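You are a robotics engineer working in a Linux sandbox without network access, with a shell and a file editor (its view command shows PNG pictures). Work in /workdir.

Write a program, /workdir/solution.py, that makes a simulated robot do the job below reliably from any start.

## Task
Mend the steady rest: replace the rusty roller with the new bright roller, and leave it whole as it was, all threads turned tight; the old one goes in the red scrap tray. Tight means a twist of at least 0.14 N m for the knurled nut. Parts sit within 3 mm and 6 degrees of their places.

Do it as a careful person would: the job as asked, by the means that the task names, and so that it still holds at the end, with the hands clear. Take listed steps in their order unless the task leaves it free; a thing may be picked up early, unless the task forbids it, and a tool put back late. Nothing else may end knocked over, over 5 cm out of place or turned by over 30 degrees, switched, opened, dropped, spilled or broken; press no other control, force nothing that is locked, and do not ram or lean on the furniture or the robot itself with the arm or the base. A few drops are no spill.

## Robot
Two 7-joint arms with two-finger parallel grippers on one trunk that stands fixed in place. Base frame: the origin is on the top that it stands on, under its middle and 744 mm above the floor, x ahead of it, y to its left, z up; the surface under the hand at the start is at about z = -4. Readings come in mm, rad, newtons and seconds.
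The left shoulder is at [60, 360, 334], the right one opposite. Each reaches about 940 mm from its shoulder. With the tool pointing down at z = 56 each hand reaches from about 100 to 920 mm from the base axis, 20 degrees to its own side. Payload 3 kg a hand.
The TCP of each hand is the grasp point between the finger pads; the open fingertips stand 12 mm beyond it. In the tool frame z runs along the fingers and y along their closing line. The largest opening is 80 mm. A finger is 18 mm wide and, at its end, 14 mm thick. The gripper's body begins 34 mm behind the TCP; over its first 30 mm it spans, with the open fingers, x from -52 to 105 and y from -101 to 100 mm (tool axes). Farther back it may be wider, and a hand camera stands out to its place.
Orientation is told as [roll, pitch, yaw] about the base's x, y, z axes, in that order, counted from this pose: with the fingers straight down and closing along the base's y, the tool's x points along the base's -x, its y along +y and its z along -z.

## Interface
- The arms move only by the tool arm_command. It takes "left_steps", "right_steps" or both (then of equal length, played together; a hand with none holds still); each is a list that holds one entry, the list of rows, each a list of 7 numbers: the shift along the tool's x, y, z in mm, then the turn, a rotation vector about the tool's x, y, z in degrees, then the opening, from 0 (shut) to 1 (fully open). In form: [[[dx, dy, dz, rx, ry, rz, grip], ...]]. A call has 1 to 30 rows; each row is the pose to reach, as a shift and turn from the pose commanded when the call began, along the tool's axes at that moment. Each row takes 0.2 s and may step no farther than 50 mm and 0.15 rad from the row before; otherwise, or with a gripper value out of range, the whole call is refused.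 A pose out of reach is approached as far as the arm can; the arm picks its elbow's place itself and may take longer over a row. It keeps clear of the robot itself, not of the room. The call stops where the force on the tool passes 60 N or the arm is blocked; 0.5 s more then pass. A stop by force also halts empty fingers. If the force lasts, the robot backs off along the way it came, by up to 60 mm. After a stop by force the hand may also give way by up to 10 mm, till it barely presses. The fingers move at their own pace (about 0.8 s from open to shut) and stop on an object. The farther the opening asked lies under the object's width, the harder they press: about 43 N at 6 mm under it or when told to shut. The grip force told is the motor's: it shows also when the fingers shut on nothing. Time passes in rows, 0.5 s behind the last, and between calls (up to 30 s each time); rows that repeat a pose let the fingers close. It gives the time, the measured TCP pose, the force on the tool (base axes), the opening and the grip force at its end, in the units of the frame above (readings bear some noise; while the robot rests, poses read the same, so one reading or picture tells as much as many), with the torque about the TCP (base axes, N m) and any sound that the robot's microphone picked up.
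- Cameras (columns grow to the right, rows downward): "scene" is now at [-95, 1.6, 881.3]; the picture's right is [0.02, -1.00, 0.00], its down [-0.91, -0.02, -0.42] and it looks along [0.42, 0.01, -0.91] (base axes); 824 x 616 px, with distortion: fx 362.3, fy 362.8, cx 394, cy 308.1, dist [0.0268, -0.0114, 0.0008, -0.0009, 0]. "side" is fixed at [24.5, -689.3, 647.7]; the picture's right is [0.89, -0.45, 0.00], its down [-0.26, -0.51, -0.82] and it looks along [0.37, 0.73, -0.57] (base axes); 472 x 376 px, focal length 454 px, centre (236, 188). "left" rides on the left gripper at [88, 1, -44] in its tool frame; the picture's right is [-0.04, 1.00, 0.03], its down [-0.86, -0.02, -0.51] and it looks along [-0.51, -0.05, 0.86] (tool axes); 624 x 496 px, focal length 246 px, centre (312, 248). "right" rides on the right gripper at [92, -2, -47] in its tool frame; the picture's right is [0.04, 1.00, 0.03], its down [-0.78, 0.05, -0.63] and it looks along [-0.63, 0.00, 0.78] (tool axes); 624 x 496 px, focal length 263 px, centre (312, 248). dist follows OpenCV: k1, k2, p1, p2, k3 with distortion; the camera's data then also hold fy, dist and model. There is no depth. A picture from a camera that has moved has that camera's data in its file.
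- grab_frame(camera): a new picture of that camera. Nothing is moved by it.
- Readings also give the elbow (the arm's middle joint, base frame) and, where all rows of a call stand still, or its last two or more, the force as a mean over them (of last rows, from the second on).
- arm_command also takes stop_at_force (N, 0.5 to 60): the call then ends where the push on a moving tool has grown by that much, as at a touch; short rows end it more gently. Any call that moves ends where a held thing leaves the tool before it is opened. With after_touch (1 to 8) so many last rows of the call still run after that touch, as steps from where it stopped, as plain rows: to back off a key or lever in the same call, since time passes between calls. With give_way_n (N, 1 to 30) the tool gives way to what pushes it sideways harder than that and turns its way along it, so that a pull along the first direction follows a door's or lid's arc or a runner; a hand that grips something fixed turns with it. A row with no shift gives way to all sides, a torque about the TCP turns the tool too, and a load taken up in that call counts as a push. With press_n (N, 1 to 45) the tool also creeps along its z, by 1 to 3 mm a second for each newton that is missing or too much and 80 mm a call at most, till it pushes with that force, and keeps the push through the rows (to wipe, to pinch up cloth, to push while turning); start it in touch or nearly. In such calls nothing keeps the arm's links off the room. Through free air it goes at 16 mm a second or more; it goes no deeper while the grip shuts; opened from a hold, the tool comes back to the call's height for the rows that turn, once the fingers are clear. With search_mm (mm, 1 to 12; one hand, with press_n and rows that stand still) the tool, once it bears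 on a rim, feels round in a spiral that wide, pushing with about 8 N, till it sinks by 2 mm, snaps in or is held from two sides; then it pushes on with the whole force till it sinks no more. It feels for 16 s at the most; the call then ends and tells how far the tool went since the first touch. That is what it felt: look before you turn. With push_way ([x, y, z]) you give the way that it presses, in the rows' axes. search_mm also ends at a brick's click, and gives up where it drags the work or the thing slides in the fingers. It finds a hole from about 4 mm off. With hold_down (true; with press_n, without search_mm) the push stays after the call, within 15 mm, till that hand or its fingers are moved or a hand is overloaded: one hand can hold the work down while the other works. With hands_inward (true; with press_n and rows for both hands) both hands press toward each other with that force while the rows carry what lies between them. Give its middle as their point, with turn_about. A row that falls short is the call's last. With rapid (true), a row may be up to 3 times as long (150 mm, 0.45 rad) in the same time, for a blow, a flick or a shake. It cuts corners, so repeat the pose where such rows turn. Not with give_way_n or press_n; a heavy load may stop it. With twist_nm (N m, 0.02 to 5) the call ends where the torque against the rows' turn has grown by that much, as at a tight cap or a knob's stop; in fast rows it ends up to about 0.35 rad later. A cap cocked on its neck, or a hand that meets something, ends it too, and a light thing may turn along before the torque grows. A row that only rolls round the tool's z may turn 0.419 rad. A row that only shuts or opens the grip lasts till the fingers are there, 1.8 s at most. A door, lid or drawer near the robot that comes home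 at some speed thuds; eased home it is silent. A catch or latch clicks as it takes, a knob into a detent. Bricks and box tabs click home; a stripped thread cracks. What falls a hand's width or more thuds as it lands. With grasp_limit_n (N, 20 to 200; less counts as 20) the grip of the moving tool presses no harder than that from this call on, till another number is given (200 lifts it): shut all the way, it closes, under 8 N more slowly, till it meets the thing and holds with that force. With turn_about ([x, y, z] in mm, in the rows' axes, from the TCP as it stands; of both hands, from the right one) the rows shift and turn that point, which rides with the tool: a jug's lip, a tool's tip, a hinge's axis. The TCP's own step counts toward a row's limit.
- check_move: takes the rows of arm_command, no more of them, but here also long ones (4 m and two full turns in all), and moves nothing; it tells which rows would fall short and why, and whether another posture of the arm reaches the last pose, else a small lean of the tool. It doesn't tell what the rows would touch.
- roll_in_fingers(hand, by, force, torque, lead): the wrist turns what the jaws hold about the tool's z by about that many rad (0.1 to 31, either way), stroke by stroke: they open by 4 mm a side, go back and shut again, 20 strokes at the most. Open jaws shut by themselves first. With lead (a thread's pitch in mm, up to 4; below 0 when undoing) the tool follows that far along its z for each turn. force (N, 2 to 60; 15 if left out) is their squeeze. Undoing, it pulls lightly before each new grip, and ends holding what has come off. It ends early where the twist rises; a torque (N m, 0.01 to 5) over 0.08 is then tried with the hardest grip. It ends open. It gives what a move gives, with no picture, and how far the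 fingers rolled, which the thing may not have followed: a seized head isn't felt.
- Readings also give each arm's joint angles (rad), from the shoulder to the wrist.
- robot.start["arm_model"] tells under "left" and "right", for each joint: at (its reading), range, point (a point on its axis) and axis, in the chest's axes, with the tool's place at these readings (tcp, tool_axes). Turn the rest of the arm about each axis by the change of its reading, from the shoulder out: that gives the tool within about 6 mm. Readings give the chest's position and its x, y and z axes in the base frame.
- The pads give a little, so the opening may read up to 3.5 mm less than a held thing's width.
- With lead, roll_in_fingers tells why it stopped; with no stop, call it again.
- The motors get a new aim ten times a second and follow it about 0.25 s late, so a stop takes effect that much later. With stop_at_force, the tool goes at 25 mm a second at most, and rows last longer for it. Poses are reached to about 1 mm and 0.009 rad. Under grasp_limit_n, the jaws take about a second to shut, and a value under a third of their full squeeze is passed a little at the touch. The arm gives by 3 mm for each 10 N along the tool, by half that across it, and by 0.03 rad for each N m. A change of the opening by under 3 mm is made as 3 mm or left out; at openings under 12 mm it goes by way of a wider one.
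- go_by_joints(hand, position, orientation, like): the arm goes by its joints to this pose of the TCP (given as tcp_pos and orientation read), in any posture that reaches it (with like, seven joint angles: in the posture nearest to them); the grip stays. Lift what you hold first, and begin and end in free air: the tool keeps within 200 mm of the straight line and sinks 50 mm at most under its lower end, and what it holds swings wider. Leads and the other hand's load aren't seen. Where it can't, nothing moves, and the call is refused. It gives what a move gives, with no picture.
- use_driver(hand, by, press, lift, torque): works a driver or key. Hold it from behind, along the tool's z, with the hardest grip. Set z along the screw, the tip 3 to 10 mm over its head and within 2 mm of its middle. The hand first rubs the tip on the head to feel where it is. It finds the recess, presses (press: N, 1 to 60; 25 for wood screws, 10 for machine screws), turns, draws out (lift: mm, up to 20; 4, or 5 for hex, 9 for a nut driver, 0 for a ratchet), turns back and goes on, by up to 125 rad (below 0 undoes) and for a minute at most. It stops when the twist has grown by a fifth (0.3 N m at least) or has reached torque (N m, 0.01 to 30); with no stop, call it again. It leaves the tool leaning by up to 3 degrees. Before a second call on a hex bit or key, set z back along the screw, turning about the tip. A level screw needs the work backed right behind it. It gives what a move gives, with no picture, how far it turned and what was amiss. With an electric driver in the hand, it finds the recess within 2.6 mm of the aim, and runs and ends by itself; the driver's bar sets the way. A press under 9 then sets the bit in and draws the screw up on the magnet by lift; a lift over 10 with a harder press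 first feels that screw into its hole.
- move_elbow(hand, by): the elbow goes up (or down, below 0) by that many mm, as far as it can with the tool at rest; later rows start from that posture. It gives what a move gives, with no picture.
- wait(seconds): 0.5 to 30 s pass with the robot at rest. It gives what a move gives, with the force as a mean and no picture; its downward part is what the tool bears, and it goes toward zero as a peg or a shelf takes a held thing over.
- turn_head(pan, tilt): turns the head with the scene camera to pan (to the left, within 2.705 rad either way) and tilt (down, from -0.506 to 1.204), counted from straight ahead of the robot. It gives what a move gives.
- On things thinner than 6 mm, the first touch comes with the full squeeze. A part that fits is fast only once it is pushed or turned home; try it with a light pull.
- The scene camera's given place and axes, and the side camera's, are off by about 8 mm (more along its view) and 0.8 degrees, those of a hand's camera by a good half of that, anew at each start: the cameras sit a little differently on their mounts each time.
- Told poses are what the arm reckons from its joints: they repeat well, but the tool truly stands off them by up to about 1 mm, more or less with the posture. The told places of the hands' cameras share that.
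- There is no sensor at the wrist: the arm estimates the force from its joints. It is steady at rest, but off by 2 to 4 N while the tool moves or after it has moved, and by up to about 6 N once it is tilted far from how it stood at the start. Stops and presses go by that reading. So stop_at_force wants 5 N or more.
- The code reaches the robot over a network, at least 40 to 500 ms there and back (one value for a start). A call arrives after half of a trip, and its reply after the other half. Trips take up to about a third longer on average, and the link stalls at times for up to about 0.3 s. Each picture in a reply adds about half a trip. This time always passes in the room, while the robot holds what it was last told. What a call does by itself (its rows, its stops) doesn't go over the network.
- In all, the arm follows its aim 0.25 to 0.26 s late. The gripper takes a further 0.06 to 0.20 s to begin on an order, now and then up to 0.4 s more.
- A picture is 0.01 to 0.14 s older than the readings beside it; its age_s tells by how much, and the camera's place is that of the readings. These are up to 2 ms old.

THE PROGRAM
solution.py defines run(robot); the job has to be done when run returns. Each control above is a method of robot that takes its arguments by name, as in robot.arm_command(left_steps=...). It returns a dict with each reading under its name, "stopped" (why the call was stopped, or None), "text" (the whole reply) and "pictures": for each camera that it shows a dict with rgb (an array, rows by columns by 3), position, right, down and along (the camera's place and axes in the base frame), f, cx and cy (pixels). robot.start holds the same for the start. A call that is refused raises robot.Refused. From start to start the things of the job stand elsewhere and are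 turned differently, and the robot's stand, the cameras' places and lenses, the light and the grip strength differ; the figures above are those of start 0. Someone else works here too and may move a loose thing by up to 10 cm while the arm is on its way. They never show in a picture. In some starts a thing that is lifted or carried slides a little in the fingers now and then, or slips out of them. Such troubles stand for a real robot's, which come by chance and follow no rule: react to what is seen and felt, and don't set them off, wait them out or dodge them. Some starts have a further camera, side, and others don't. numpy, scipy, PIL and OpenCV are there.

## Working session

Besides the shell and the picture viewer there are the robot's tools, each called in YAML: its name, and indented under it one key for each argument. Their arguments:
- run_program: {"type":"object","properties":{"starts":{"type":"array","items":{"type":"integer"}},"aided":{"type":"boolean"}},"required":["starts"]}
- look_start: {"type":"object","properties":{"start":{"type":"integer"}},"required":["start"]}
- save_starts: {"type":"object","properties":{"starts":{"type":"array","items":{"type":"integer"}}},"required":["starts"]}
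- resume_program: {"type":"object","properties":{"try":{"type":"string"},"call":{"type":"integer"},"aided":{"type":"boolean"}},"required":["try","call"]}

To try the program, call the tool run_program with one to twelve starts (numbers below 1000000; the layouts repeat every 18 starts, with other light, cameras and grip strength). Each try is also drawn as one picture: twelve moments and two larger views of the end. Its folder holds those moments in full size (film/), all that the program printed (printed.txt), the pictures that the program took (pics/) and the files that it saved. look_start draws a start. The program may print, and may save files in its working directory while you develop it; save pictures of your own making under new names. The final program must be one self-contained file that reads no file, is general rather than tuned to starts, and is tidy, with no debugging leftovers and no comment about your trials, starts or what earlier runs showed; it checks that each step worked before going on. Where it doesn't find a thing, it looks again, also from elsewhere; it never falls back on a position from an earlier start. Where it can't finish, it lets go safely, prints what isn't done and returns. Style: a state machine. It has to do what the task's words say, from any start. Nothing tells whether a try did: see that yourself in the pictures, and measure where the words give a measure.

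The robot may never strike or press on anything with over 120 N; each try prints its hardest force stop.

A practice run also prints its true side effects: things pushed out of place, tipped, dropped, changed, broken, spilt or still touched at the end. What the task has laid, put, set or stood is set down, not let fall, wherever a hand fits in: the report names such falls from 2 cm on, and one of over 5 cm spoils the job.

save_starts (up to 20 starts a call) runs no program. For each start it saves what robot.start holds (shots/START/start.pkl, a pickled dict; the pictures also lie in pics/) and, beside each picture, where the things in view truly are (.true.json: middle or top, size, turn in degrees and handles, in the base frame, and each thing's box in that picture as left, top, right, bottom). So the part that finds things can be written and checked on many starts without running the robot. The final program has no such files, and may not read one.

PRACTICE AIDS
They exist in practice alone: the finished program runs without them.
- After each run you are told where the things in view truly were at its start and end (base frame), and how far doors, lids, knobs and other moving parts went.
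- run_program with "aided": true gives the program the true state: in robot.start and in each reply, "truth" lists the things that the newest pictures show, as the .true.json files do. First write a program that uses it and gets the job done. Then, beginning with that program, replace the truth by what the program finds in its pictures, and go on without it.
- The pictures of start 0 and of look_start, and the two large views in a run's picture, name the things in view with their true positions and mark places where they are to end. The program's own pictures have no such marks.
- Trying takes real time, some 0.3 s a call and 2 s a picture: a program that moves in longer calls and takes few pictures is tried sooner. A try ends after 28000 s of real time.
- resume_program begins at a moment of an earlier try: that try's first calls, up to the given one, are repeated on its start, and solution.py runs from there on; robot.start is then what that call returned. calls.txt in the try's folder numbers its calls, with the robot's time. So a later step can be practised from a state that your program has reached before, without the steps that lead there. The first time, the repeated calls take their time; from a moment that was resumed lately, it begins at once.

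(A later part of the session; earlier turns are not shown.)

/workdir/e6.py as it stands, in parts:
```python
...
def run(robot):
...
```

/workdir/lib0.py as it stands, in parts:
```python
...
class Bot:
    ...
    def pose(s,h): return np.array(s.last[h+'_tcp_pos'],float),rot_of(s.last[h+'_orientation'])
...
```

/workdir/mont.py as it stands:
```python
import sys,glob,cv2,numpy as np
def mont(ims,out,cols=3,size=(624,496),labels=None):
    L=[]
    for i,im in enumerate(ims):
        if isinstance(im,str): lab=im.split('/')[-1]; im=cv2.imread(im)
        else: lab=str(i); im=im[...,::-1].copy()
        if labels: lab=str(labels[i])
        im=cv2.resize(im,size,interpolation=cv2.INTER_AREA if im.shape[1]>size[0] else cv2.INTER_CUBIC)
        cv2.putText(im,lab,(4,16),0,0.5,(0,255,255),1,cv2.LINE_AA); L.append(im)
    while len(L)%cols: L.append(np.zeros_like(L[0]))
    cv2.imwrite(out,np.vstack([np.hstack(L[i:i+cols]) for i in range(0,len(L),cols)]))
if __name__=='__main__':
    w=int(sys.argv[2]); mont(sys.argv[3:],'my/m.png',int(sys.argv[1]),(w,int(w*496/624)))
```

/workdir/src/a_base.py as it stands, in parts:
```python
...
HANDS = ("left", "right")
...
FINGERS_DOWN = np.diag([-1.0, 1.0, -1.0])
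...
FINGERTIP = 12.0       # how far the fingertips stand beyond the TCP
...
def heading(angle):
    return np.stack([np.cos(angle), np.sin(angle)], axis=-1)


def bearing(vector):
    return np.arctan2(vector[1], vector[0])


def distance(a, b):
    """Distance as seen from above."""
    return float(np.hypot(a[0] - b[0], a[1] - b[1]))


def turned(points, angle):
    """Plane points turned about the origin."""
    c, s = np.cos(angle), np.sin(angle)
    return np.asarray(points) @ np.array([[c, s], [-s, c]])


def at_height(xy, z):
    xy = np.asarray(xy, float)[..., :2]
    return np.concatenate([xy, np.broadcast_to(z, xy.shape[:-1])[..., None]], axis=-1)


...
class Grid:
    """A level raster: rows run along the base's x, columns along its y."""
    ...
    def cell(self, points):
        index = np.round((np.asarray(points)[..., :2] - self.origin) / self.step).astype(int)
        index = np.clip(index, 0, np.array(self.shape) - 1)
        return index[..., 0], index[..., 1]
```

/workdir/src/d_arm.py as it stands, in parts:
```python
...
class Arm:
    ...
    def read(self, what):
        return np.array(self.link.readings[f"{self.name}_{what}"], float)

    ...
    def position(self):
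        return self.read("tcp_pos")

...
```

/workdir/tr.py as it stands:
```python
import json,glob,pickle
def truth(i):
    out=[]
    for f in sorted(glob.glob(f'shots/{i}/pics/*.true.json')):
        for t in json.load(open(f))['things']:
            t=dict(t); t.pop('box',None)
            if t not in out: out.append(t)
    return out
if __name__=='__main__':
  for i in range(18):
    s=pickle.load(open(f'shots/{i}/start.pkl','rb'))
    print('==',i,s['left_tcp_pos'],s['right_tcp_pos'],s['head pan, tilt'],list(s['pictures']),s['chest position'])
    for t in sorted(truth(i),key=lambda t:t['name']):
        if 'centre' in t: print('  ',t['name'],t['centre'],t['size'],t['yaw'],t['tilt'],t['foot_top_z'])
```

run_program:
  starts: [1,2,6,11,14,17]
  aided: true

```text
start 1: the program ran to its end; ended at 81 s after 40 calls; force stops 0; side effects: none; picture: runs/012_start1/film.png
truly, at the start (base frame, mm): bright roller middle [311.0, 64.0, 38.0], turned -101.0 degrees; thrust collar middle [311.0, 64.0, 51.0], turned -101.0 degrees; bright roller middle [323.0, 262.0, 6.0], turned 26.0 degrees; thrust collar middle [369.0, 13.0, 51.0], turned -101.0 degrees; bright roller middle [385.0, 89.0, 38.0], turned -101.0 degrees; thrust collar middle [385.0, 89.0, 51.0], turned -101.0 degrees; knurled nut middle [311.0, 64.0, 63.0], turned -101.0 degrees; knurled nut middle [369.0, 13.0, 63.0], turned 71.0 degrees; knurled nut middle [385.0, 89.0, 63.0], turned -101.0 degrees; rusty roller middle [369.0, 13.0, 38.0], turned -101.0 degrees; red scrap tray top [315.0, -237.0, 1.0], turned -101.0 degrees; leaflet middle [648.0, 104.0, 141.0], turned -95.0 degrees; steady rest middle [352.0, 56.0, 32.0], turned -101.0 degrees; red scrap tray middle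 [315.0, -237.0, 11.0], turned -101.0 degrees; marker pen middle [719.0, 531.0, 6.0], turned -78.0 degrees; oilstone middle [678.0, -497.0, 9.0], turned -50.0 degrees
truly, at the end (base frame, mm): bright roller middle [311.0, 64.0, 38.0], turned -101.0 degrees; thrust collar middle [311.0, 64.0, 51.0], turned -101.0 degrees; bright roller middle [323.0, 262.0, 6.0], turned 26.0 degrees; thrust collar middle [369.0, 13.0, 51.0], turned -101.0 degrees; bright roller middle [385.0, 89.0, 38.0], turned -101.0 degrees; thrust collar middle [385.0, 89.0, 51.0], turned -101.0 degrees; knurled nut middle [311.0, 64.0, 63.0], turned -101.0 degrees; knurled nut middle [369.0, 13.0, 63.0], turned 71.0 degrees; knurled nut middle [385.0, 89.0, 63.0], turned -101.0 degrees; rusty roller middle [369.0, 13.0, 38.0], turned -101.0 degrees; red scrap tray top [315.0, -237.0, 1.0], turned -101.0 degrees

start 2: the program ran to its end; ended at 87 s after 41 calls; force stops 0; side effects: none; picture: runs/012_start2/film.png
truly, at the start (base frame, mm): bright roller middle [207.0, 0.0, 39.0], turned -88.0 degrees; thrust collar middle [207.0, 0.0, 54.0], turned -88.0 degrees; bright roller middle [164.0, 143.0, 3.0], turned 95.0 degrees; thrust collar middle [284.0, -42.0, 54.0], turned -88.0 degrees; bright roller middle [281.0, 45.0, 39.0], turned -88.0 degrees; thrust collar middle [281.0, 45.0, 54.0], turned -88.0 degrees; knurled nut middle [207.0, 0.0, 67.0], turned -88.0 degrees; knurled nut middle [284.0, -42.0, 68.0], turned 100.0 degrees; knurled nut middle [281.0, 45.0, 67.0], turned -88.0 degrees; rusty roller middle [284.0, -42.0, 39.0], turned -88.0 degrees; red scrap tray top [218.0, -314.0, -2.0], turned -90.0 degrees; leaflet middle [563.0, 1.0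, 126.0], turned -84.0 degrees; oilstone middle [571.0, -456.0, 4.0], turned -49.0 degrees; steady rest middle [254.0, 1.0, 32.0], turned -88.0 degrees; marker pen middle [505.0, 399.0, 2.0], turned -95.0 degrees; red scrap tray middle [218.0, -314.0, 9.0], turned -90.0 degrees
truly, at the end (base frame, mm): bright roller middle [207.0, 0.0, 39.0], turned -88.0 degrees; thrust collar middle [207.0, 0.0, 54.0], turned -88.0 degrees; bright roller middle [164.0, 143.0, 3.0], turned 95.0 degrees; thrust collar middle [284.0, -42.0, 54.0], turned -88.0 degrees; bright roller middle [281.0, 45.0, 39.0], turned -88.0 degrees; thrust collar middle [281.0, 45.0, 54.0], turned -88.0 degrees; knurled nut middle [207.0, 0.0, 67.0], turned -88.0 degrees; knurled nut middle [284.0, -42.0, 68.0], turned 100.0 degrees; knurled nut middle [281.0, 45.0, 67.0], turned -88.0 degrees; rusty roller middle [284.0, -42.0, 39.0], turned -88.0 degrees; red scrap tray top [218.0, -314.0, -2.0], turned -90.0 degrees; marker pen middle [505.0, 399.0, 2.0], turned -95.0 degrees; oilstone middle [571.0, -456.0, 4.0], turned -49.0 degrees; red scrap tray middle [218.0, -314.0, 9.0], turned -90.0 degrees

start 6: the program ran to its end; ended at 74 s after 38 calls; force stops 0; side effects: none; picture: runs/012_start6/film.png
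truly, at the start (base frame, mm): bright roller middle [236.0, 95.0, 39.0], turned -90.0 degrees; thrust collar middle [236.0, 95.0, 54.0], turned -90.0 degrees; bright roller middle [239.0, 341.0, 4.0], turned -62.0 degrees; thrust collar middle [309.0, 53.0, 54.0], turned -90.0 degrees; bright roller middle [309.0, 136.0, 39.0], turned -90.0 degrees; thrust collar middle [309.0, 136.0, 54.0], turned -90.0 degrees; knurled nut middle [236.0, 95.0, 66.0], turned -90.0 degrees; knurled nut middle [309.0, 53.0, 66.0], turned -90.0 degrees; knurled nut middle [309.0, 136.0, 66.0], turned -90.0 degrees; rusty roller middle [309.0, 53.0, 39.0], turned -90.0 degrees; red scrap tray top [254.0, -186.0, 0.0], turned -90.0 degrees; leaflet middle [561.0, 15.0, 122.0], turned -87.0 degrees; marker pen middle [608.0, 556.0, 4.0], turned -46.0 degrees; steady rest middle [282.0, 95.0, 33.0], turned -90.0 degrees; red scrap tray middle [254.0, -186.0, 11.0], turned -90.0 degrees
truly, at the end (base frame, mm): bright roller middle [236.0, 95.0, 39.0], turned -90.0 degrees; thrust collar middle [236.0, 95.0, 54.0], turned -90.0 degrees; bright roller middle [239.0, 341.0, 4.0], turned -62.0 degrees; thrust collar middle [309.0, 53.0, 54.0], turned -90.0 degrees; bright roller middle [309.0, 136.0, 39.0], turned -90.0 degrees; thrust collar middle [309.0, 136.0, 54.0], turned -90.0 degrees; knurled nut middle [236.0, 95.0, 66.0], turned -90.0 degrees; knurled nut middle [309.0, 53.0, 66.0], turned -90.0 degrees; knurled nut middle [309.0, 136.0, 66.0], turned -90.0 degrees; rusty roller middle [309.0, 53.0, 39.0], turned -90.0 degrees; red scrap tray top [254.0, -186.0, 0.0], turned -90.0 degrees; marker pen middle [608.0, 556.0, 4.0], turned -46.0 degrees
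left 170 not reachable

start 11: the program ran to its end; ended at 75 s after 38 calls; force stops 0; side effects: none; picture: runs/012_start11/film.png
truly, at the start (base frame, mm): bright roller middle [186.0, 72.0, 41.0], turned -82.0 degrees; thrust collar middle [186.0, 72.0, 56.0], turned -82.0 degrees; bright roller middle [310.0, 258.0, 6.0], turned 99.0 degrees; thrust collar middle [265.0, 41.0, 56.0], turned -82.0 degrees; bright roller middle [253.0, 125.0, 41.0], turned -82.0 degrees; thrust collar middle [253.0, 125.0, 56.0], turned -82.0 degrees; knurled nut middle [186.0, 72.0, 68.0], turned -82.0 degrees; knurled nut middle [265.0, 41.0, 70.0], turned -36.0 degrees; knurled nut middle [253.0, 125.0, 68.0], turned -82.0 degrees; rusty roller middle [265.0, 41.0, 41.0], turned -82.0 degrees; red scrap tray top [193.0, -190.0, 0.0], turned -89.0 degrees; leaflet middle [509.0, 140.0, 123.0], turned -92.0 degrees; steady rest middle [232.0, 79.0, 35.0], turned -82.0 degrees; marker pen middle [486.0, 628.0, 6.0], turned -26.0 degrees; red scrap tray middle [193.0, -190.0, 11.0], turned -89.0 degrees
truly, at the end (base frame, mm): bright roller middle [186.0, 72.0, 41.0], turned -82.0 degrees; thrust collar middle [186.0, 72.0, 56.0], turned -82.0 degrees; bright roller middle [310.0, 258.0, 6.0], turned 99.0 degrees; thrust collar middle [265.0, 41.0, 56.0], turned -82.0 degrees; bright roller middle [253.0, 125.0, 41.0], turned -82.0 degrees; thrust collar middle [253.0, 125.0, 56.0], turned -82.0 degrees; knurled nut middle [186.0, 72.0, 68.0], turned -82.0 degrees; knurled nut middle [265.0, 41.0, 70.0], turned -36.0 degrees; knurled nut middle [253.0, 125.0, 68.0], turned -82.0 degrees; rusty roller middle [265.0, 41.0, 41.0], turned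 -82.0 degrees; red scrap tray top [193.0, -190.0, 0.0], turned -89.0 degrees; marker pen middle [486.0, 628.0, 6.0], turned -26.0 degrees
left 170 not reachable

start 14: the program ran to its end; ended at 80 s after 40 calls; force stops 0; side effects: none; picture: runs/012_start14/film.png
truly, at the start (base frame, mm): bright roller middle [319.0, 49.0, 36.0], turned -88.0 degrees; thrust collar middle [319.0, 49.0, 50.0], turned -88.0 degrees; bright roller middle [203.0, 221.0, 0.0], turned -148.0 degrees; thrust collar middle [394.0, 9.0, 50.0], turned -88.0 degrees; bright roller middle [391.0, 94.0, 36.0], turned -88.0 degrees; thrust collar middle [391.0, 94.0, 50.0], turned -88.0 degrees; knurled nut middle [319.0, 49.0, 63.0], turned -88.0 degrees; knurled nut middle [394.0, 9.0, 63.0], turned 52.0 degrees; knurled nut middle [391.0, 94.0, 63.0], turned -88.0 degrees; rusty roller middle [394.0, 9.0, 36.0], turned -88.0 degrees; red scrap tray top [340.0, -264.0, -5.0], turned -86.0 degrees; leaflet middle [651.0, -32.0, 114.0], turned -76.0 degrees; steady rest middle [365.0, 50.0, 29.0], turned -88.0 degrees; marker pen middle [647.0, 472.0, -1.0], turned -3.0 degrees; oilstone middle [731.0, -443.0, 1.0], turned -67.0 degrees; red scrap tray middle [340.0, -264.0, 7.0], turned -86.0 degrees
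truly, at the end (base frame, mm): bright roller middle [319.0, 49.0, 36.0], turned -88.0 degrees; thrust collar middle [319.0, 49.0, 50.0], turned -88.0 degrees; bright roller middle [203.0, 221.0, 0.0], turned -148.0 degrees; thrust collar middle [394.0, 9.0, 50.0], turned -88.0 degrees; bright roller middle [391.0, 94.0, 36.0], turned -88.0 degrees; thrust collar middle [391.0, 94.0, 50.0], turned -88.0 degrees; knurled nut middle [319.0, 49.0, 63.0], turned -88.0 degrees; knurled nut middle [394.0, 9.0, 63.0], turned 52.0 degrees; knurled nut middle [391.0, 94.0, 63.0], turned -88.0 degrees; rusty roller middle [394.0, 9.0, 36.0], turned -88.0 degrees; red scrap tray top [340.0, -264.0, -5.0], turned -86.0 degrees

start 17: the program ran to its end; ended at 75 s after 37 calls; force stops 0; side effects: none; picture: runs/012_start17/film.png
truly, at the start (base frame, mm): bright roller middle [212.0, 158.0, 43.0], turned -104.0 degrees; thrust collar middle [212.0, 158.0, 58.0], turned -104.0 degrees; bright roller middle [310.0, 418.0, 7.0], turned 131.0 degrees; thrust collar middle [275.0, 97.0, 58.0], turned -104.0 degrees; bright roller middle [296.0, 183.0, 43.0], turned -104.0 degrees; thrust collar middle [296.0, 183.0, 58.0], turned -104.0 degrees; knurled nut middle [212.0, 158.0, 71.0], turned -104.0 degrees; knurled nut middle [275.0, 97.0, 71.0], turned -104.0 degrees; knurled nut middle [296.0, 183.0, 71.0], turned -104.0 degrees; rusty roller middle [275.0, 97.0, 43.0], turned -104.0 degrees; red scrap tray top [239.0, -108.0, 1.0], turned -87.0 degrees; leaflet middle [532.0, 120.0, 130.0], turned -83.0 degrees; marker pen middle [500.0, 658.0, 6.0], turned -23.0 degrees; steady rest middle [258.0, 147.0, 36.0], turned -104.0 degrees
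truly, at the end (base frame, mm): bright roller middle [212.0, 158.0, 43.0], turned -104.0 degrees; thrust collar middle [212.0, 158.0, 58.0], turned -104.0 degrees; bright roller middle [310.0, 418.0, 7.0], turned 131.0 degrees; thrust collar middle [275.0, 97.0, 58.0], turned -104.0 degrees; bright roller middle [296.0, 183.0, 43.0], turned -104.0 degrees; thrust collar middle [296.0, 183.0, 58.0], turned -104.0 degrees; knurled nut middle [212.0, 158.0, 71.0], turned -104.0 degrees; knurled nut middle [275.0, 97.0, 71.0], turned -104.0 degrees; knurled nut middle [296.0, 183.0, 71.0], turned -104.0 degrees; rusty roller middle [275.0, 97.0, 43.0], turned -104.0 degrees; red scrap tray top [239.0, -108.0, 1.0], turned -87.0 degrees; marker pen middle [500.0, 658.0, 6.0], turned -23.0 degrees
left 170 not reachable
```

```bash
cd /workdir && python3 - <<'E'
import pickle
from mont import mont
ims=[]
for i,idx in((1,[1,2,3,4]),(2,[6,7,8,9]),(17,[1,4,5,8])):
    L=pickle.load(open(f'runs/012_start{i}/log.pkl','rb'))
    ims+=[L[k]['pic']['rgb'] for k in idx]
mont(ims,'my/m.png',4,(468,372))
E
```

```text
(no output)
```

View /workdir/my/m.png

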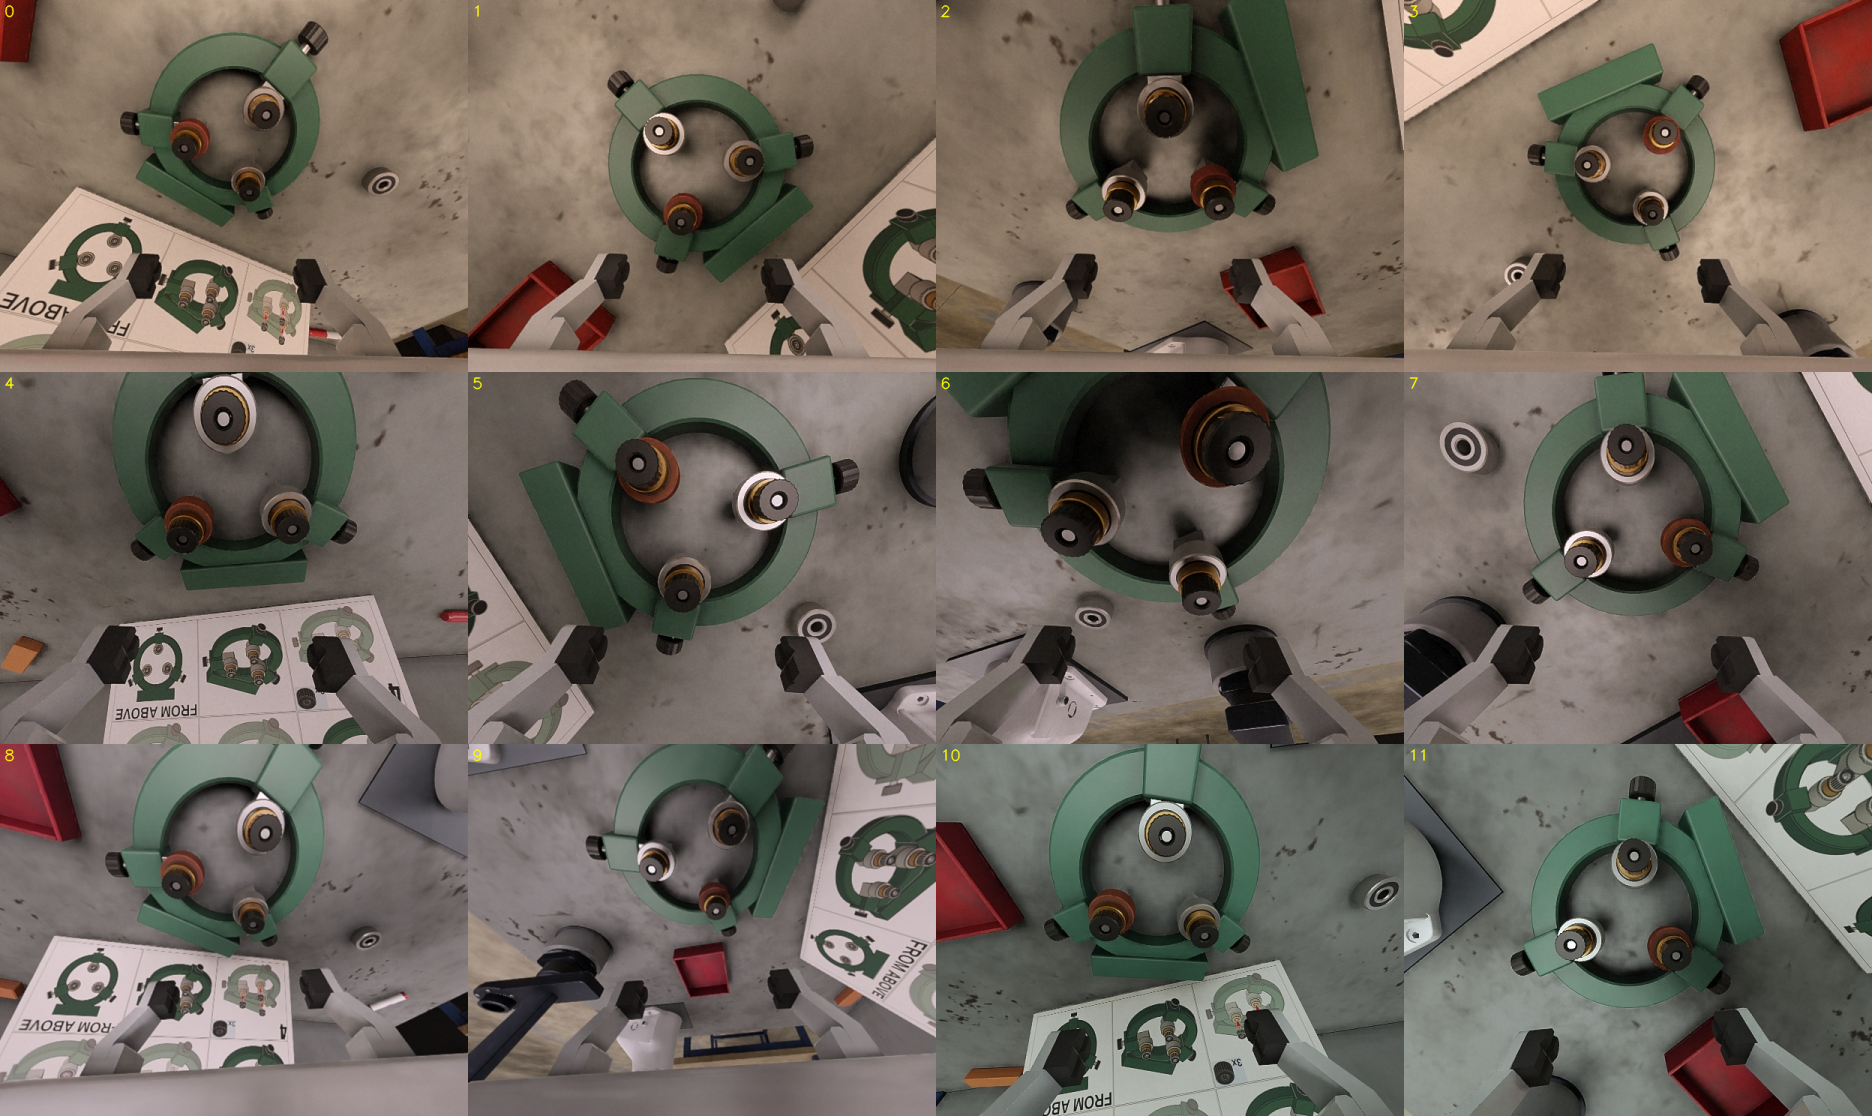

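```bash
cd /workdir && cat > src/b_view.py <<'E'
# ---------------------------------------------------------------- pictures

def grey_point(rgb):
    """The colour that plain grey takes in a camera's picture."""
    pixels = rgb[::4, ::4].reshape(-1, 3).astype(float)
    pixels = pixels[(pixels.mean(1) > 40) & (pixels.max(1) < 250)]
    return np.median(pixels / pixels.mean(1, keepdims=True), axis=0)


class View:
    """A colour-balanced picture with its camera; of a hand's camera also the tool's pose."""

    def __init__(self, picture, grey, tool=None, mount=None):
        self.rgb = (picture["rgb"] / grey).astype(np.float32)
        self.told_position = np.array(picture["position"], float)
        self.told_axes = np.column_stack([picture["right"], picture["down"], picture["along"]])
        self.focal = np.array([picture["f"], picture.get("fy", picture["f"])])
        self.centre = np.array([picture["cx"], picture["cy"]])
        self.distortion = picture.get("dist")
        self.tool = tool  # TCP, tool axes, opening
        self.remount(np.zeros(6) if mount is None else mount)

    def remount(self, mount):
        """Corrects the told camera pose by a shift and a turn in the camera's own axes."""
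        self.position = self.told_position + self.told_axes @ mount[:3]
        self.axes = self.told_axes @ Rotation.from_rotvec(mount[3:]).as_matrix()

    def project(self, points):
        local = (points - self.position) @ self.axes
        flat = np.clip(local[..., :2] / np.maximum(local[..., 2:], 1.0), -1.8, 1.8)
        if self.distortion is not None:
            k1, k2, p1, p2, k3 = self.distortion
            x, y = flat[..., 0], flat[..., 1]
            rr = np.minimum(x * x + y * y, 3.0)
            radial = 1 + rr * (k1 + rr * (k2 + rr * k3))
            flat = np.stack([x * radial + 2 * p1 * x * y + p2 * (rr + 2 * x * x),
                             y * radial + 2 * p2 * x * y + p1 * (rr + 2 * y * y)], axis=-1)
        return flat * self.focal + self.centre

    def shows(self, points):
        """Which points lie in the picture, not hidden by the hand itself."""
        pixels = self.project(points)
        seen = ((points - self.position) @ self.axes[:, 2] > 20) & np.all(
            (pixels > 4) & (pixels < np.array(self.rgb.shape[1::-1]) - 5), axis=-1)
        if self.tool is not None:
            tcp, axes, opening = self.tool
            eye, local = (self.position - tcp) @ axes, (points - tcp) @ axes
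            for x in (-10.0, 0.0, 10.0):
                share = (eye[0] - x) / np.maximum(eye[0] - local[..., 0], 1e-3)
                y, z = np.moveaxis((eye + share[..., None] * (local - eye))[..., 1:], -1, 0)
                out = np.abs(y) - opening / 2
                finger = (z < FINGERTIP + 2.5) & (out > -2.0) & (out < 20 + 1.2 * np.maximum(5 - z, 0))
                seen &= ~((share < 1.05) & (finger | (z < -26)))
        return seen

    def colours(self, pixels):
        pixels = pixels.astype(np.float32)
        return cv2.remap(self.rgb, pixels[..., 0], pixels[..., 1], cv2.INTER_LINEAR, borderMode=cv2.BORDER_REPLICATE)

    def plan(self, grid, z):
        """The picture laid onto a level plane, and where on it the picture holds."""
        points = at_height(grid.xy, z)
        return self.colours(self.project(points)), self.shows(points)


def tints(rgb):
    """Log ratios of red to green and of green to blue."""
    logs = np.log(np.maximum(rgb, 0) + 8.0)
    return logs[..., 0] - logs[..., 1], logs[..., 1] - logs[..., 2]


E
cat > dev.py <<'E'
import pickle,glob,numpy as np,cv2,time
from mont import mont
for f in sorted(glob.glob('src/[a-d]*.py')): exec(compile(open(f).read(),f,'exec'))
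from tr import truth
def th(T,n): return [t for t in T if t['name']==n and 'centre' in t]
def start(i): return pickle.load(open(f'shots/{i}/start.pkl','rb'))
def alltruth(i):
    import os
    T=[]
    for k in map(int,os.listdir('shots')):
        if k%18==i%18:
            for t in truth(k):
                if 'centre' in t and not any(u['name']==t['name'] and distance(u['centre'],t['centre'])<5 for u in T): T.append(t)
    return T
def true_rest(i):
    T=alltruth(i); st=th(T,'steady rest')[0]
    c=np.mean([t['centre'] for t in th(T,'thrust collar')],0)
    return np.array([c[0],c[1],st['foot_top_z'][0],np.radians(st['yaw']+90),st['size'][1]/251.])
def view_of(l,grey,mount=None):
    c=l['cam']; st=l['st']; tool=None
    if c in HANDS: tool=(np.array(st[c+'_tcp_pos']),Rotation.from_euler('xyz',st[c+'_orientation']).as_matrix()@FINGERS_DOWN,st[c+'_opening'])
    v=View(l['pic'],grey,tool,mount); v.cam=c; v.truth=l.get('truth'); v.tag=l['tag']; return v
def load(run):
    i=int(run.split('start')[1])
    G={c:grey_point(cv2.imread(f)[...,::-1]) for c in('left','right','scene','side') for f in glob.glob(f'runs/{run}/pics/000_{c}.png')+glob.glob(f'shots/{i}/pics/000_{c}.png')}
    return [view_of(l,G[l['cam']]) for l in pickle.load(open(f'runs/{run}/log.pkl','rb'))]
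def u8(x): return np.clip(x,0,255).astype(np.uint8)
E
python3 - <<'E'
exec(open('dev.py').read())
ims=[]
for i,k,z in((2,7,22),(2,9,22),(17,8,40)):
    v=load(f'012_start{i}')[k]; r=true_rest(i)
    g=Grid([0,0],140,0.5); 
    P=at_height(turned(g.xy,r[3])*r[4]+r[:2],r[2]+z*r[4])
    im=u8(v.colours(v.project(P))*1.3)
    im[::40]=im[::40]//2+100; im[:,::40]=im[:,::40]//2+100
    print(turned(v.position[:2]-r[:2],-r[3])/r[4],(v.position[2]-r[2])/r[4]); ims.append(im)
for i,k in((2,8),(1,1),(14,0)):
    v=load(f'012_start{i}')[k]; a,b=tints(cv2.GaussianBlur(v.rgb,(0,0),0.7))
    ims.append(u8(np.dstack([a*200,-a*500,b*150])))
mont(ims,'my/m.png',3,(561,561))
for i in range(0,18,2):
    s=start(i)
    for h in HANDS:
        v=view_of(dict(cam=h,st=s,pic=s['pictures'][h],tag=''),np.ones(3)); print(np.round((v.position-v.tool[0])@v.tool[1]),np.round(v.axes[:,2]@v.tool[1],2),end=' ')
    print()
E
```

```text
[-1.76745812 -6.61687926] 199.20187265917605
[4.41953869 6.24207219] 217.43932584269666
[7.21927724 6.7820306 ] 214.93037037037038
[ 88.   2. -44.] [-0.51 -0.05  0.86] [ 92.  -1. -47.] [-0.63 -0.    0.78] 
[ 90.   4. -43.] [-0.51 -0.06  0.86] [ 86.  -1. -45.] [-0.59  0.03  0.8 ] 
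[ 85.  -4. -43.] [-0.53 -0.03  0.85] [ 84.   1. -45.] [-0.55  0.03  0.83] 
[ 83.   7. -45.] [-0.53 -0.05  0.85] [ 92.  -0. -44.] [-0.58 -0.03  0.82] 
[ 93.   2. -49.] [-0.5  -0.07  0.86] [ 87.   0. -44.] [-0.56  0.03  0.83] 
[ 91.  -3. -44.] [-0.53 -0.06  0.85] [ 83.  -1. -45.] [-0.52 -0.03  0.85] 
[ 90.  -4. -45.] [-0.6  -0.06  0.8 ] [ 89.   1. -46.] [-0.6   0.05  0.8 ] 
[ 86.  -1. -48.] [-0.54 -0.01  0.84] [ 89.   2. -49.] [-0.51 -0.02  0.86] 
[ 88.  -2. -45.] [-0.57  0.03  0.82] [ 91.  -6. -44.] [-0.6  -0.06  0.8 ] 
```

View /workdir/my/m.png

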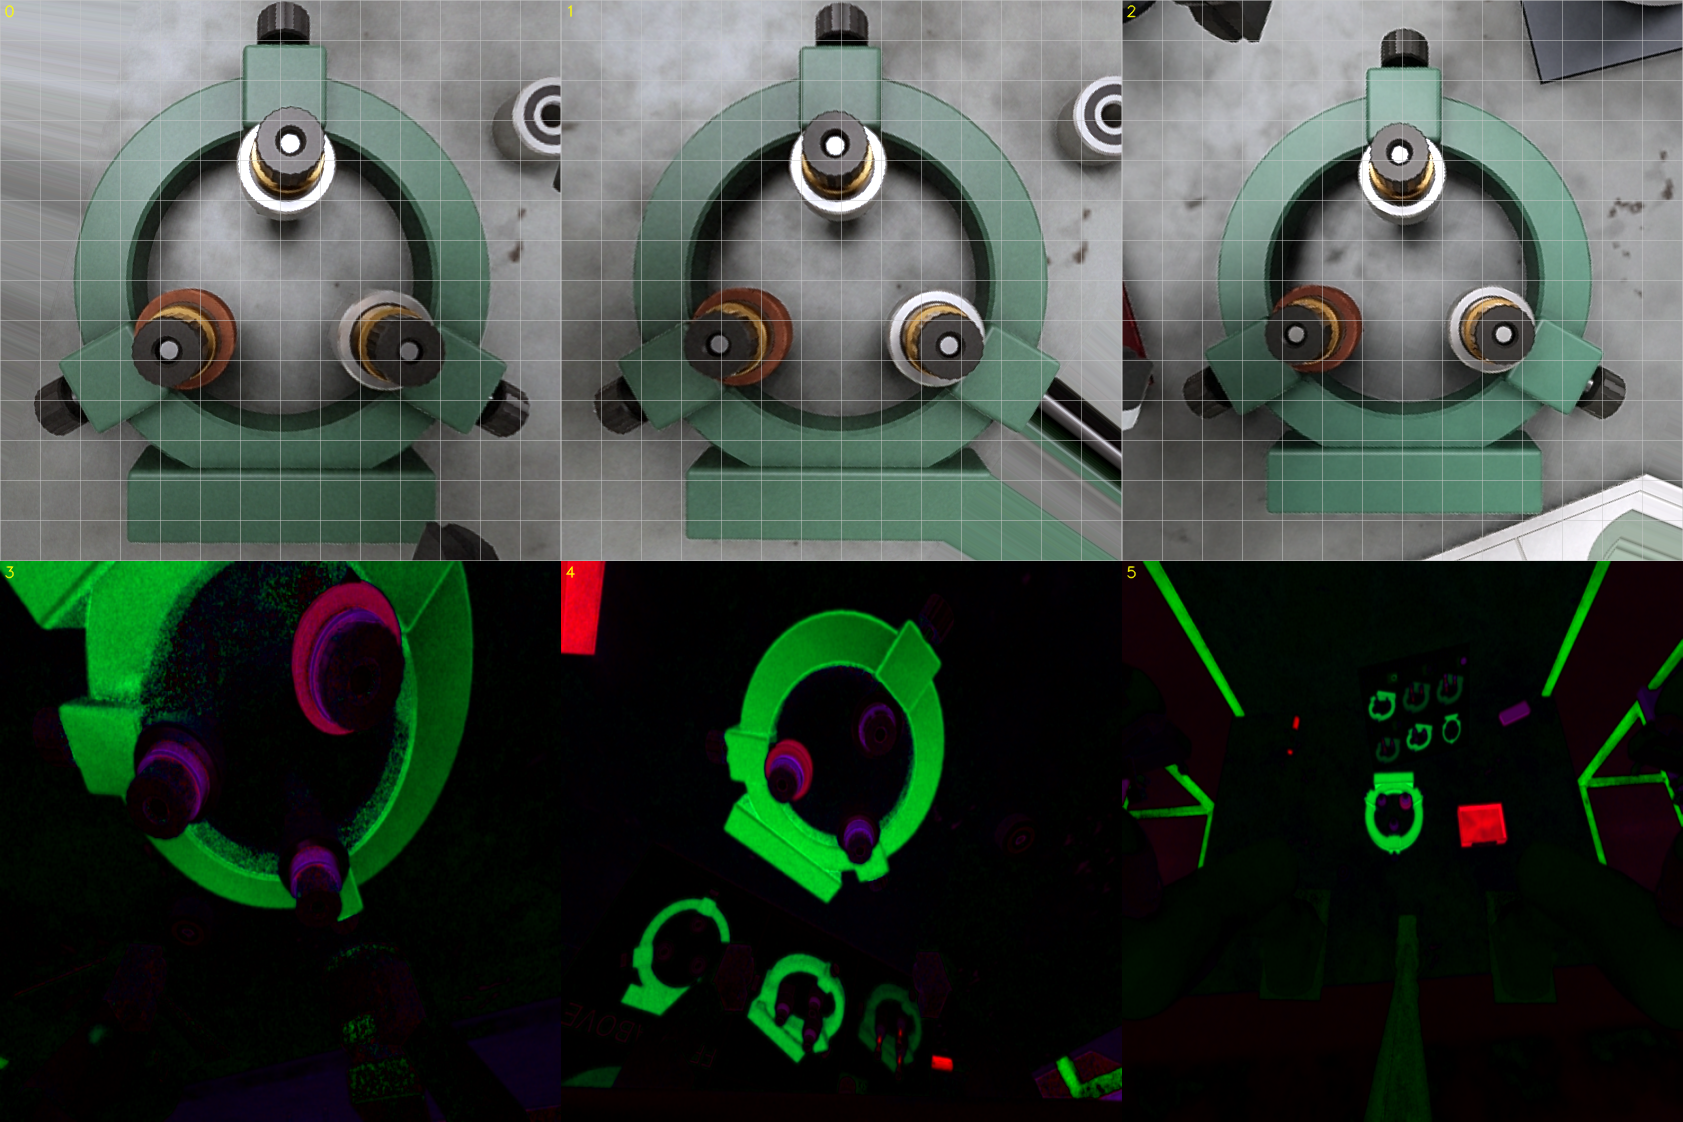

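```bash
cd /workdir && cat > src/c1_fit.py <<'E'
# ---------------------------------------------------------------- fitting shapes to pictures

# Colour weights that are larger on the inner side of an edge than on its outer side.
LIGHT = np.array([1.0, 1.0, 1.0]) / 3
DARK = -LIGHT
GREEN = np.array([-1.0, 1.0, 0.0])
BRASS = np.array([0.5, 0.5, -1.0])
RUST = np.array([1.0, -0.5, -0.5])
FAR, EITHER, NEAR = -1, 0, 1  # an edge counts where its wall faces away from the camera, always, or toward it


def edge_rows(points, outward, cue, wall, rounding):
    """Level edge points as rows: place, level outward direction, colour cue, wall side, radius of the edge."""
    count = len(points)
    return np.column_stack([points, at_height(outward, 0.0), np.tile(cue, (count, 1)),
                            np.full(count, wall), np.full(count, rounding)])


def circle_edge(radius, z, cue, wall, rounding=0.0, centre=(0.0, 0.0), hollow=False):
    count = int(np.clip(2.5 * radius, 36, 140))
    spokes = heading(np.linspace(0, 2 * np.pi, count, endpoint=False))
    return edge_rows(at_height(centre + radius * spokes, z), -spokes if hollow else spokes, cue, wall, rounding)


def box_edge(box, angle, cue, wall, rounding):
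    near, far, half, top = box
    corners = np.array([[near, -half], [far, -half], [far, half], [near, half]], float)
    points, outward = [], []
    for a, b in zip(corners, np.roll(corners, -1, axis=0)):
        length = np.linalg.norm(b - a)
        out = turned((b - a) / length, -np.pi / 2)
        for t in np.linspace(0.12, 0.88, 18 if length > 80 else 7):
            points.append(a + t * (b - a) - rounding * out)
            outward.append(out)
    return edge_rows(at_height(turned(points, angle), top - rounding), turned(outward, angle), cue, wall, rounding)


class Pose:
    """Where a shape stands, how large it is and how much of its outline a fit has seen."""

    def __init__(self, origin, axes=np.eye(3), scale=1.0, support=0.0):
        self.origin, self.axes, self.scale, self.support = np.array(origin, float), axes, scale, support

    @classmethod
    def level(cls, origin, yaw, scale):
        return cls(origin, Rotation.from_euler("z", yaw).as_matrix(), scale)

    @property
    def yaw(self):
        return bearing(self.axes[:, 0])

    @property
    def tilt(self):
        return float(np.arccos(min(1.0, abs(self.axes[2, 2]))))

    def place(self, points):
        return self.origin + self.scale * np.asarray(points) @ self.axes.T

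    def changed(self, change, frame):
        """Shifted, turned and scaled by seven numbers, counted along the frame's axes."""
        turn = Rotation.from_rotvec(frame @ change[3:6]).as_matrix()
        return Pose(self.origin + frame @ change[:3], turn @ self.axes, self.scale * (1 + change[6]))


class Matches:
    """The edges that a picture shows within reach (pixels) of a shape's expected outline."""

    def __init__(self, view, shape, pose, reach):
        edges = shape.edges
        points, outward = pose.place(edges[:, :3]), edges[:, 3:6] @ pose.axes.T
        rays = view.position - points
        facing = np.sum(outward * rays, axis=1) / np.linalg.norm(rays, axis=1)
        used = ((edges[:, 9] == EITHER) | (edges[:, 9] * facing > 0.04)) & view.shows(points)
        used &= shape.in_sight(edges[:, :3], (view.position - pose.origin) @ pose.axes / pose.scale)
        edges, points, outward = edges[used], points[used], outward[used]
        self.view, self.expected = view, len(edges)
        self.points, self.normals, self.offsets = np.zeros((0, 3)), np.zeros((0, 2)), np.zeros(0)
        if not self.expected:
            return
        pixels = view.project(points)
        along = view.project(points + 0.5 * np.cross(pose.axes[:, 2], outward)) - pixels
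        along /= np.linalg.norm(along, axis=1, keepdims=True) + 1e-9
        normals = turned(along, np.pi / 2)
        normals *= np.sign(np.sum(normals * (view.project(points + 0.5 * outward) - pixels), axis=1))[:, None]
        grazing = np.cross(np.cross(pose.axes[:, 2], outward), view.position - points)
        grazing /= np.linalg.norm(grazing, axis=1, keepdims=True)
        bulge = np.abs(np.sum(normals * (view.project(points + grazing * edges[:, 10:] * pose.scale) - pixels), axis=1))
        steps = np.arange(-reach - 2, reach + 2.1, 0.5)
        lines = pixels[:, None] + (bulge[:, None] + steps)[..., None] * normals[:, None]
        colours = np.mean([view.colours(lines + k * along[:, None]) for k in (-1.2, 0.0, 1.2)], axis=0)
        fall = -2 * ndimage.gaussian_filter1d(np.sum(colours * edges[:, None, 6:9], axis=2), 1.6, axis=1, order=1)
        peak = (fall >= np.roll(fall, 1, axis=1)) & (fall > np.roll(fall, -1, axis=1)) & (np.abs(steps) <= reach)
        merit = np.where(peak & (fall > 1.5), fall * np.exp(-(steps / reach) ** 2), 0.0)
        found = np.flatnonzero(merit.max(axis=1) > 0)
        best = merit[found].argmax(axis=1)
        before, top, after = (fall[found, best + k] for k in (-1, 0, 1))
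        shift = steps[best] + 0.25 * (before - after) / (before - 2 * top + after)
        self.points, self.normals = edges[found, :3], normals[found]
        self.offsets = np.sum(pixels[found] * self.normals, axis=1) + shift

    def errors(self, pose):
        return np.sum(self.view.project(pose.place(self.points)) * self.normals, axis=1) - self.offsets


def fit(views, shape, guess, spread, reaches=(8, 4, 2.5), frame=np.eye(3)):
    """Moves the shape until its outline lies on the views' edges.

    spread tells how far each number may be off: three shifts, three turns and the scale, and, to calibrate
    the views' camera too, six more for its mount. Returns the pose and the mount.
    """
    spread = np.pad(np.array(spread, float), (0, 13 - len(spread)))
    free = np.flatnonzero(spread)

    def apply(values):
        change = np.zeros(13)
        change[free] = values * spread[free]
        if spread[7]:
            for view in views:
                view.remount(change[7:])
        return guess.changed(change, frame), change[7:]

    def errors(values):
        pose = apply(values)[0]
        return np.concatenate([match.errors(pose) for match in matches])

    values = np.zeros(len(free))
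    for reach in reaches:
        matches = [Matches(view, shape, apply(values)[0], reach) for view in views]
        for _ in range(3):
            weights = 1 / np.sqrt(1 + (errors(values) / (0.25 * reach)) ** 2)
            values = least_squares(lambda v: np.concatenate([weights * errors(v), v]), values, method="lm",
                                   xtol=1e-3, ftol=1e-3).x
    pose, mount = apply(values)
    pose.support = np.sum(np.abs(errors(values)) < 1.3) / max(sum(match.expected for match in matches), 12)
    return pose, mount


E
cat > src/c2_things.py <<'E'
# ---------------------------------------------------------------- the things of the job, at scale 1

RING = (75.0, 102.0, 24.0)          # inner radius, outer radius, top
HOUSING = (70.0, 106.0, 18.0, 42.0)  # boxes along a spoke: from, to, half width, top
FOOT = (84.0, 116.0, 68.0, 44.0)
KNOB = (106.0, 135.0, 13.0, 37.0)
QUILL = (34.0, 70.0, 13.0, 34.0)
SPOKES = np.radians([-60.0, 60.0, 180.0])
STUD_CIRCLE, STUD_RADIUS, STUD_TOP = 47.0, 6.0, 73.0
PITCH = 1.25


def inside_box(xy, box, angle):
    u, v = np.moveaxis(turned(xy, -angle), -1, 0)
    return (u >= box[0]) & (u <= box[1]) & (np.abs(v) <= box[2])


class RestShape:
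    """The steady rest: a green ring with a foot and three housings, each with a stud and its stack."""

    def __init__(self):
        self.grid = Grid((0, 0), 140, 1.0)
        xy = self.grid.xy
        radius = np.linalg.norm(xy, axis=-1)
        self.frame = RING[2] * ((radius >= RING[0]) & (radius <= RING[1]))
        edges = [circle_edge(RING[1] - 1, RING[2] - 1, GREEN, FAR, 1.0),
                 circle_edge(RING[0] + 1, RING[2] - 1, GREEN, FAR, 1.0, hollow=True),
                 circle_edge(RING[0], RING[2] - CREASE, LIGHT, NEAR, hollow=True)]
        for box, angle in [(FOOT, 0.0)] + [(HOUSING, angle) for angle in SPOKES]:
            self.frame = np.maximum(self.frame, box[3] * inside_box(xy, box, angle))
            edges.append(box_edge(box, angle, GREEN, FAR, 2.0))
        self.green = self.frame > 0
        for angle in SPOKES:
            for box in (KNOB, QUILL):
                self.frame = np.maximum(self.frame, box[3] * inside_box(xy, box, angle))
        self.frame_edges = np.vstack(edges)
        self.stack([STACK] * 3)

    def stack(self, kinds_on_studs):
        """Sets which parts sit on each stud."""
        self.heights, edges = self.frame, [self.frame_edges]
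        for angle, kinds in zip(SPOKES, kinds_on_studs):
            centre = STUD_CIRCLE * heading(angle)
            radius = np.linalg.norm(self.grid.xy - centre, axis=-1)
            for size, top in [(STUD_RADIUS, STUD_TOP)] + [(kind.radius, kind.seat + kind.height) for kind in kinds]:
                self.heights = np.maximum(self.heights, top * (radius <= size))
            if NUT in kinds:
                edges.append(circle_edge(NUT.radius - 1, NUT.seat + NUT.height - 1, DARK, FAR, 1.0, centre))
        self.edges = np.vstack(edges)

    def in_sight(self, points, eye):
        """Which edge points no other piece hides, and which have no green piece right behind a green edge."""
        rays = (eye - points) / np.maximum(eye[2] - points[:, 2:], 1.0)
        before = points[:, None] + np.arange(4.0, 56.0, 2.0)[:, None] * rays[:, None]
        behind = points + (RING[2] - points[:, 2:]) * rays + 2 * self.edges[:, 3:6]
        backed = (points[:, 2] > RING[2]) & (self.edges[:, 7] == GREEN[1]) & self.green[self.grid.cell(behind)]
        return np.all(self.heights[self.grid.cell(before)] < before[..., 2], axis=1) & ~backed


class Kind:
    def __init__(self, radius, height, seat):
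        self.radius, self.height, self.seat = radius, height, seat
CREASE=0.5
NUT=Kind(12,13,62); STACK=(Kind(20,18,34),Kind(14,10,52),NUT)


def green_share(rgb):
    red_green, green_blue = tints(rgb)
    return np.clip((-red_green - 0.08) / 0.12, 0, 1) * (green_blue > -0.08)


def spot_rest(view, shape, bench, centre=(330.0, 0.0), half=(330.0, 600.0)):
    """The steady rest's rough pose, by its green ring and then its foot; None if it is not in view."""
    grid = Grid(centre, half, 3.0)
    rgb, seen = view.plan(grid, bench + 26)
    green = np.where(seen, 2 * green_share(rgb) - 1, 0).astype(np.float32)
    radius = np.linalg.norm(Grid((0, 0), 126, grid.step).xy, axis=-1)
    band, around = np.abs(radius - 89) < 14, (radius < 66) | (np.abs(radius - 118) < 8)
    score = cv2.filter2D(green, -1, band / band.sum() - around / around.sum(), borderType=cv2.BORDER_CONSTANT) / 2
    if score.max() < 0.35:
        return None
    middle = grid.xy[np.unravel_index(score.argmax(), score.shape)]
    rgb, seen = view.plan(grid, bench + 40)
    green = np.where(seen, 2 * green_share(rgb) - 1, 0)
    outline = shape.grid.xy[::3, ::3]
    outer = np.abs(np.linalg.norm(outline, axis=-1) - 122) < 18
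    outline, wanted = outline[outer], 2.0 * shape.green[::3, ::3][outer] - 1
    yaw = max(np.radians(np.arange(-180, 180, 2)), key=lambda a: wanted @ green[grid.cell(middle + turned(outline, a))])
    return Pose.level(at_height(middle, bench), yaw, 1.0)


def calibrate(views, shape, rough):
    """The steady rest's pose and the camera's mount, from views of one hand camera taken all around it."""
    return fit(views, shape, rough, [20, 20, 10, 0, 0, 0.1, 0.06, 5, 5, 5, 0.01, 0.01, 0.01], (22, 14, 8, 4, 2.5))


E
cat > t1.py <<'E'
exec(open('dev.py').read())
S=RestShape(); out={}
for i in (1,2,6,11,14,17):
    V=load(f'012_start{i}'); r=true_rest(i); p=spot_rest(V[0],S,-4)
    print(i,'head',np.round(p.origin-r[:3]),np.round(np.degrees(p.yaw-r[3])))
    for h in HANDS:
        W=[v for v in V if v.cam==h]; t=time.time()
        ps=[spot_rest(v,S,-4,p.origin,200) for v in W]
        q=Pose.level(np.mean([a.origin for a in ps],0),np.mean([a.yaw for a in ps]),1)
        f,m=calibrate(W,S,q); out[i,h]=(f.origin,f.yaw,f.scale,m)
        print('  ',h,[int(distance(a.origin,r)) for a in ps],np.round(f.origin-r[:3],1),np.round(np.degrees(f.yaw-r[3]),1),round(f.scale/r[4],3),'sup',round(f.support,2),np.round(m[:3],1),np.round(np.degrees(m[3:]),2),round(time.time()-t,1))
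pickle.dump(out,open('my/cal.pkl','wb'))
E
python3 t1.py
```

```text
1 head [23.  5. -1.] -169.0
   left [11, 8, 8, 6, 13] [ 7.7 -3.2 -2. ] -2.3 1.015 sup 0.23 [-2.5  2.  -1.5] [0.56 0.3  0.58] 0.3
   right [11, 13, 8, 8, 11] [ 7.2 -1.6 -1.4] -52.6 1.061 sup 0.17 [ -3.3   5.9 -11.5] [0.16 1.37 0.32] 0.3
2 head [10. -1.  3.] 0.0
   left [3, 8, 12, 7, 8] [0.1 0.  0.9] -0.5 0.981 sup 0.62 [-2.6  4.8  0.3] [-0.22 -0.15 -0.16] 0.3
   right [3, 4, 2, 3, 2] [-0.5 -0.2  1.3] -0.2 0.979 sup 0.56 [-1.4 -2.5  4.4] [-0.32  0.23  0.1 ] 0.3
6 head [-3.  4.  1.] 0.0
   left [7, 12, 9, 7] [-0.4  0.1  1.2] 0.5 0.974 sup 0.7 [-4.6 -1.2 -4.3] [-0.23  0.47 -0.6 ] 0.3
   right [10, 4, 1, 7, 1] [0.3 0.3 0.5] 0.1 0.979 sup 0.57 [-3.8 -4.1  0.1] [-0.32 -0.02 -0.08] 0.3
11 head [11.  2. -1.] 0.0
   left [1, 2, 5, 2] [-0.6  0.1 -0.4] 1.2 0.977 sup 0.62 [-1.7  1.5  1.4] [ 0.04  0.67 -0.87] 0.3
   right [5, 5, 5, 2, 2] [-1.6 -0.  -0.5] 0.1 0.987 sup 0.65 [ 0.9  2.  -3.7] [-0.2  -0.21 -0.01] 0.3
14 head [ 10. -12.   5.] 0.0
   left [4, 7, 7, 7, 7] [-0.4 -0.2 -0.7] 0.1 0.985 sup 0.7 [ 1.3  1.6 -2.4] [ 0.18 -0.56  0.32] 0.3
   right [5, 10, 14, 6, 10] [-0.9 -0.2  2.3] 0.0 0.97 sup 0.7 [ 6.   0.4 -1.9] [-0.37 -0.15  0.8 ] 0.3
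17 head [21.  1. -1.] -4.0
   left [6, 5, 6, 5] [-0.1  0.6  0.7] 0.8 0.984 sup 0.64 [ 4.9 -0.9 -7.4] [ 0.33 -0.03 -0.49] 0.2
   right [3, 3, 2, 3, 2] [-1.4  0.4  0.1] 0.5 0.979 sup 0.56 [-0.1 -1.3  4.9] [-0.3   0.14 -0.36] 0.3
```

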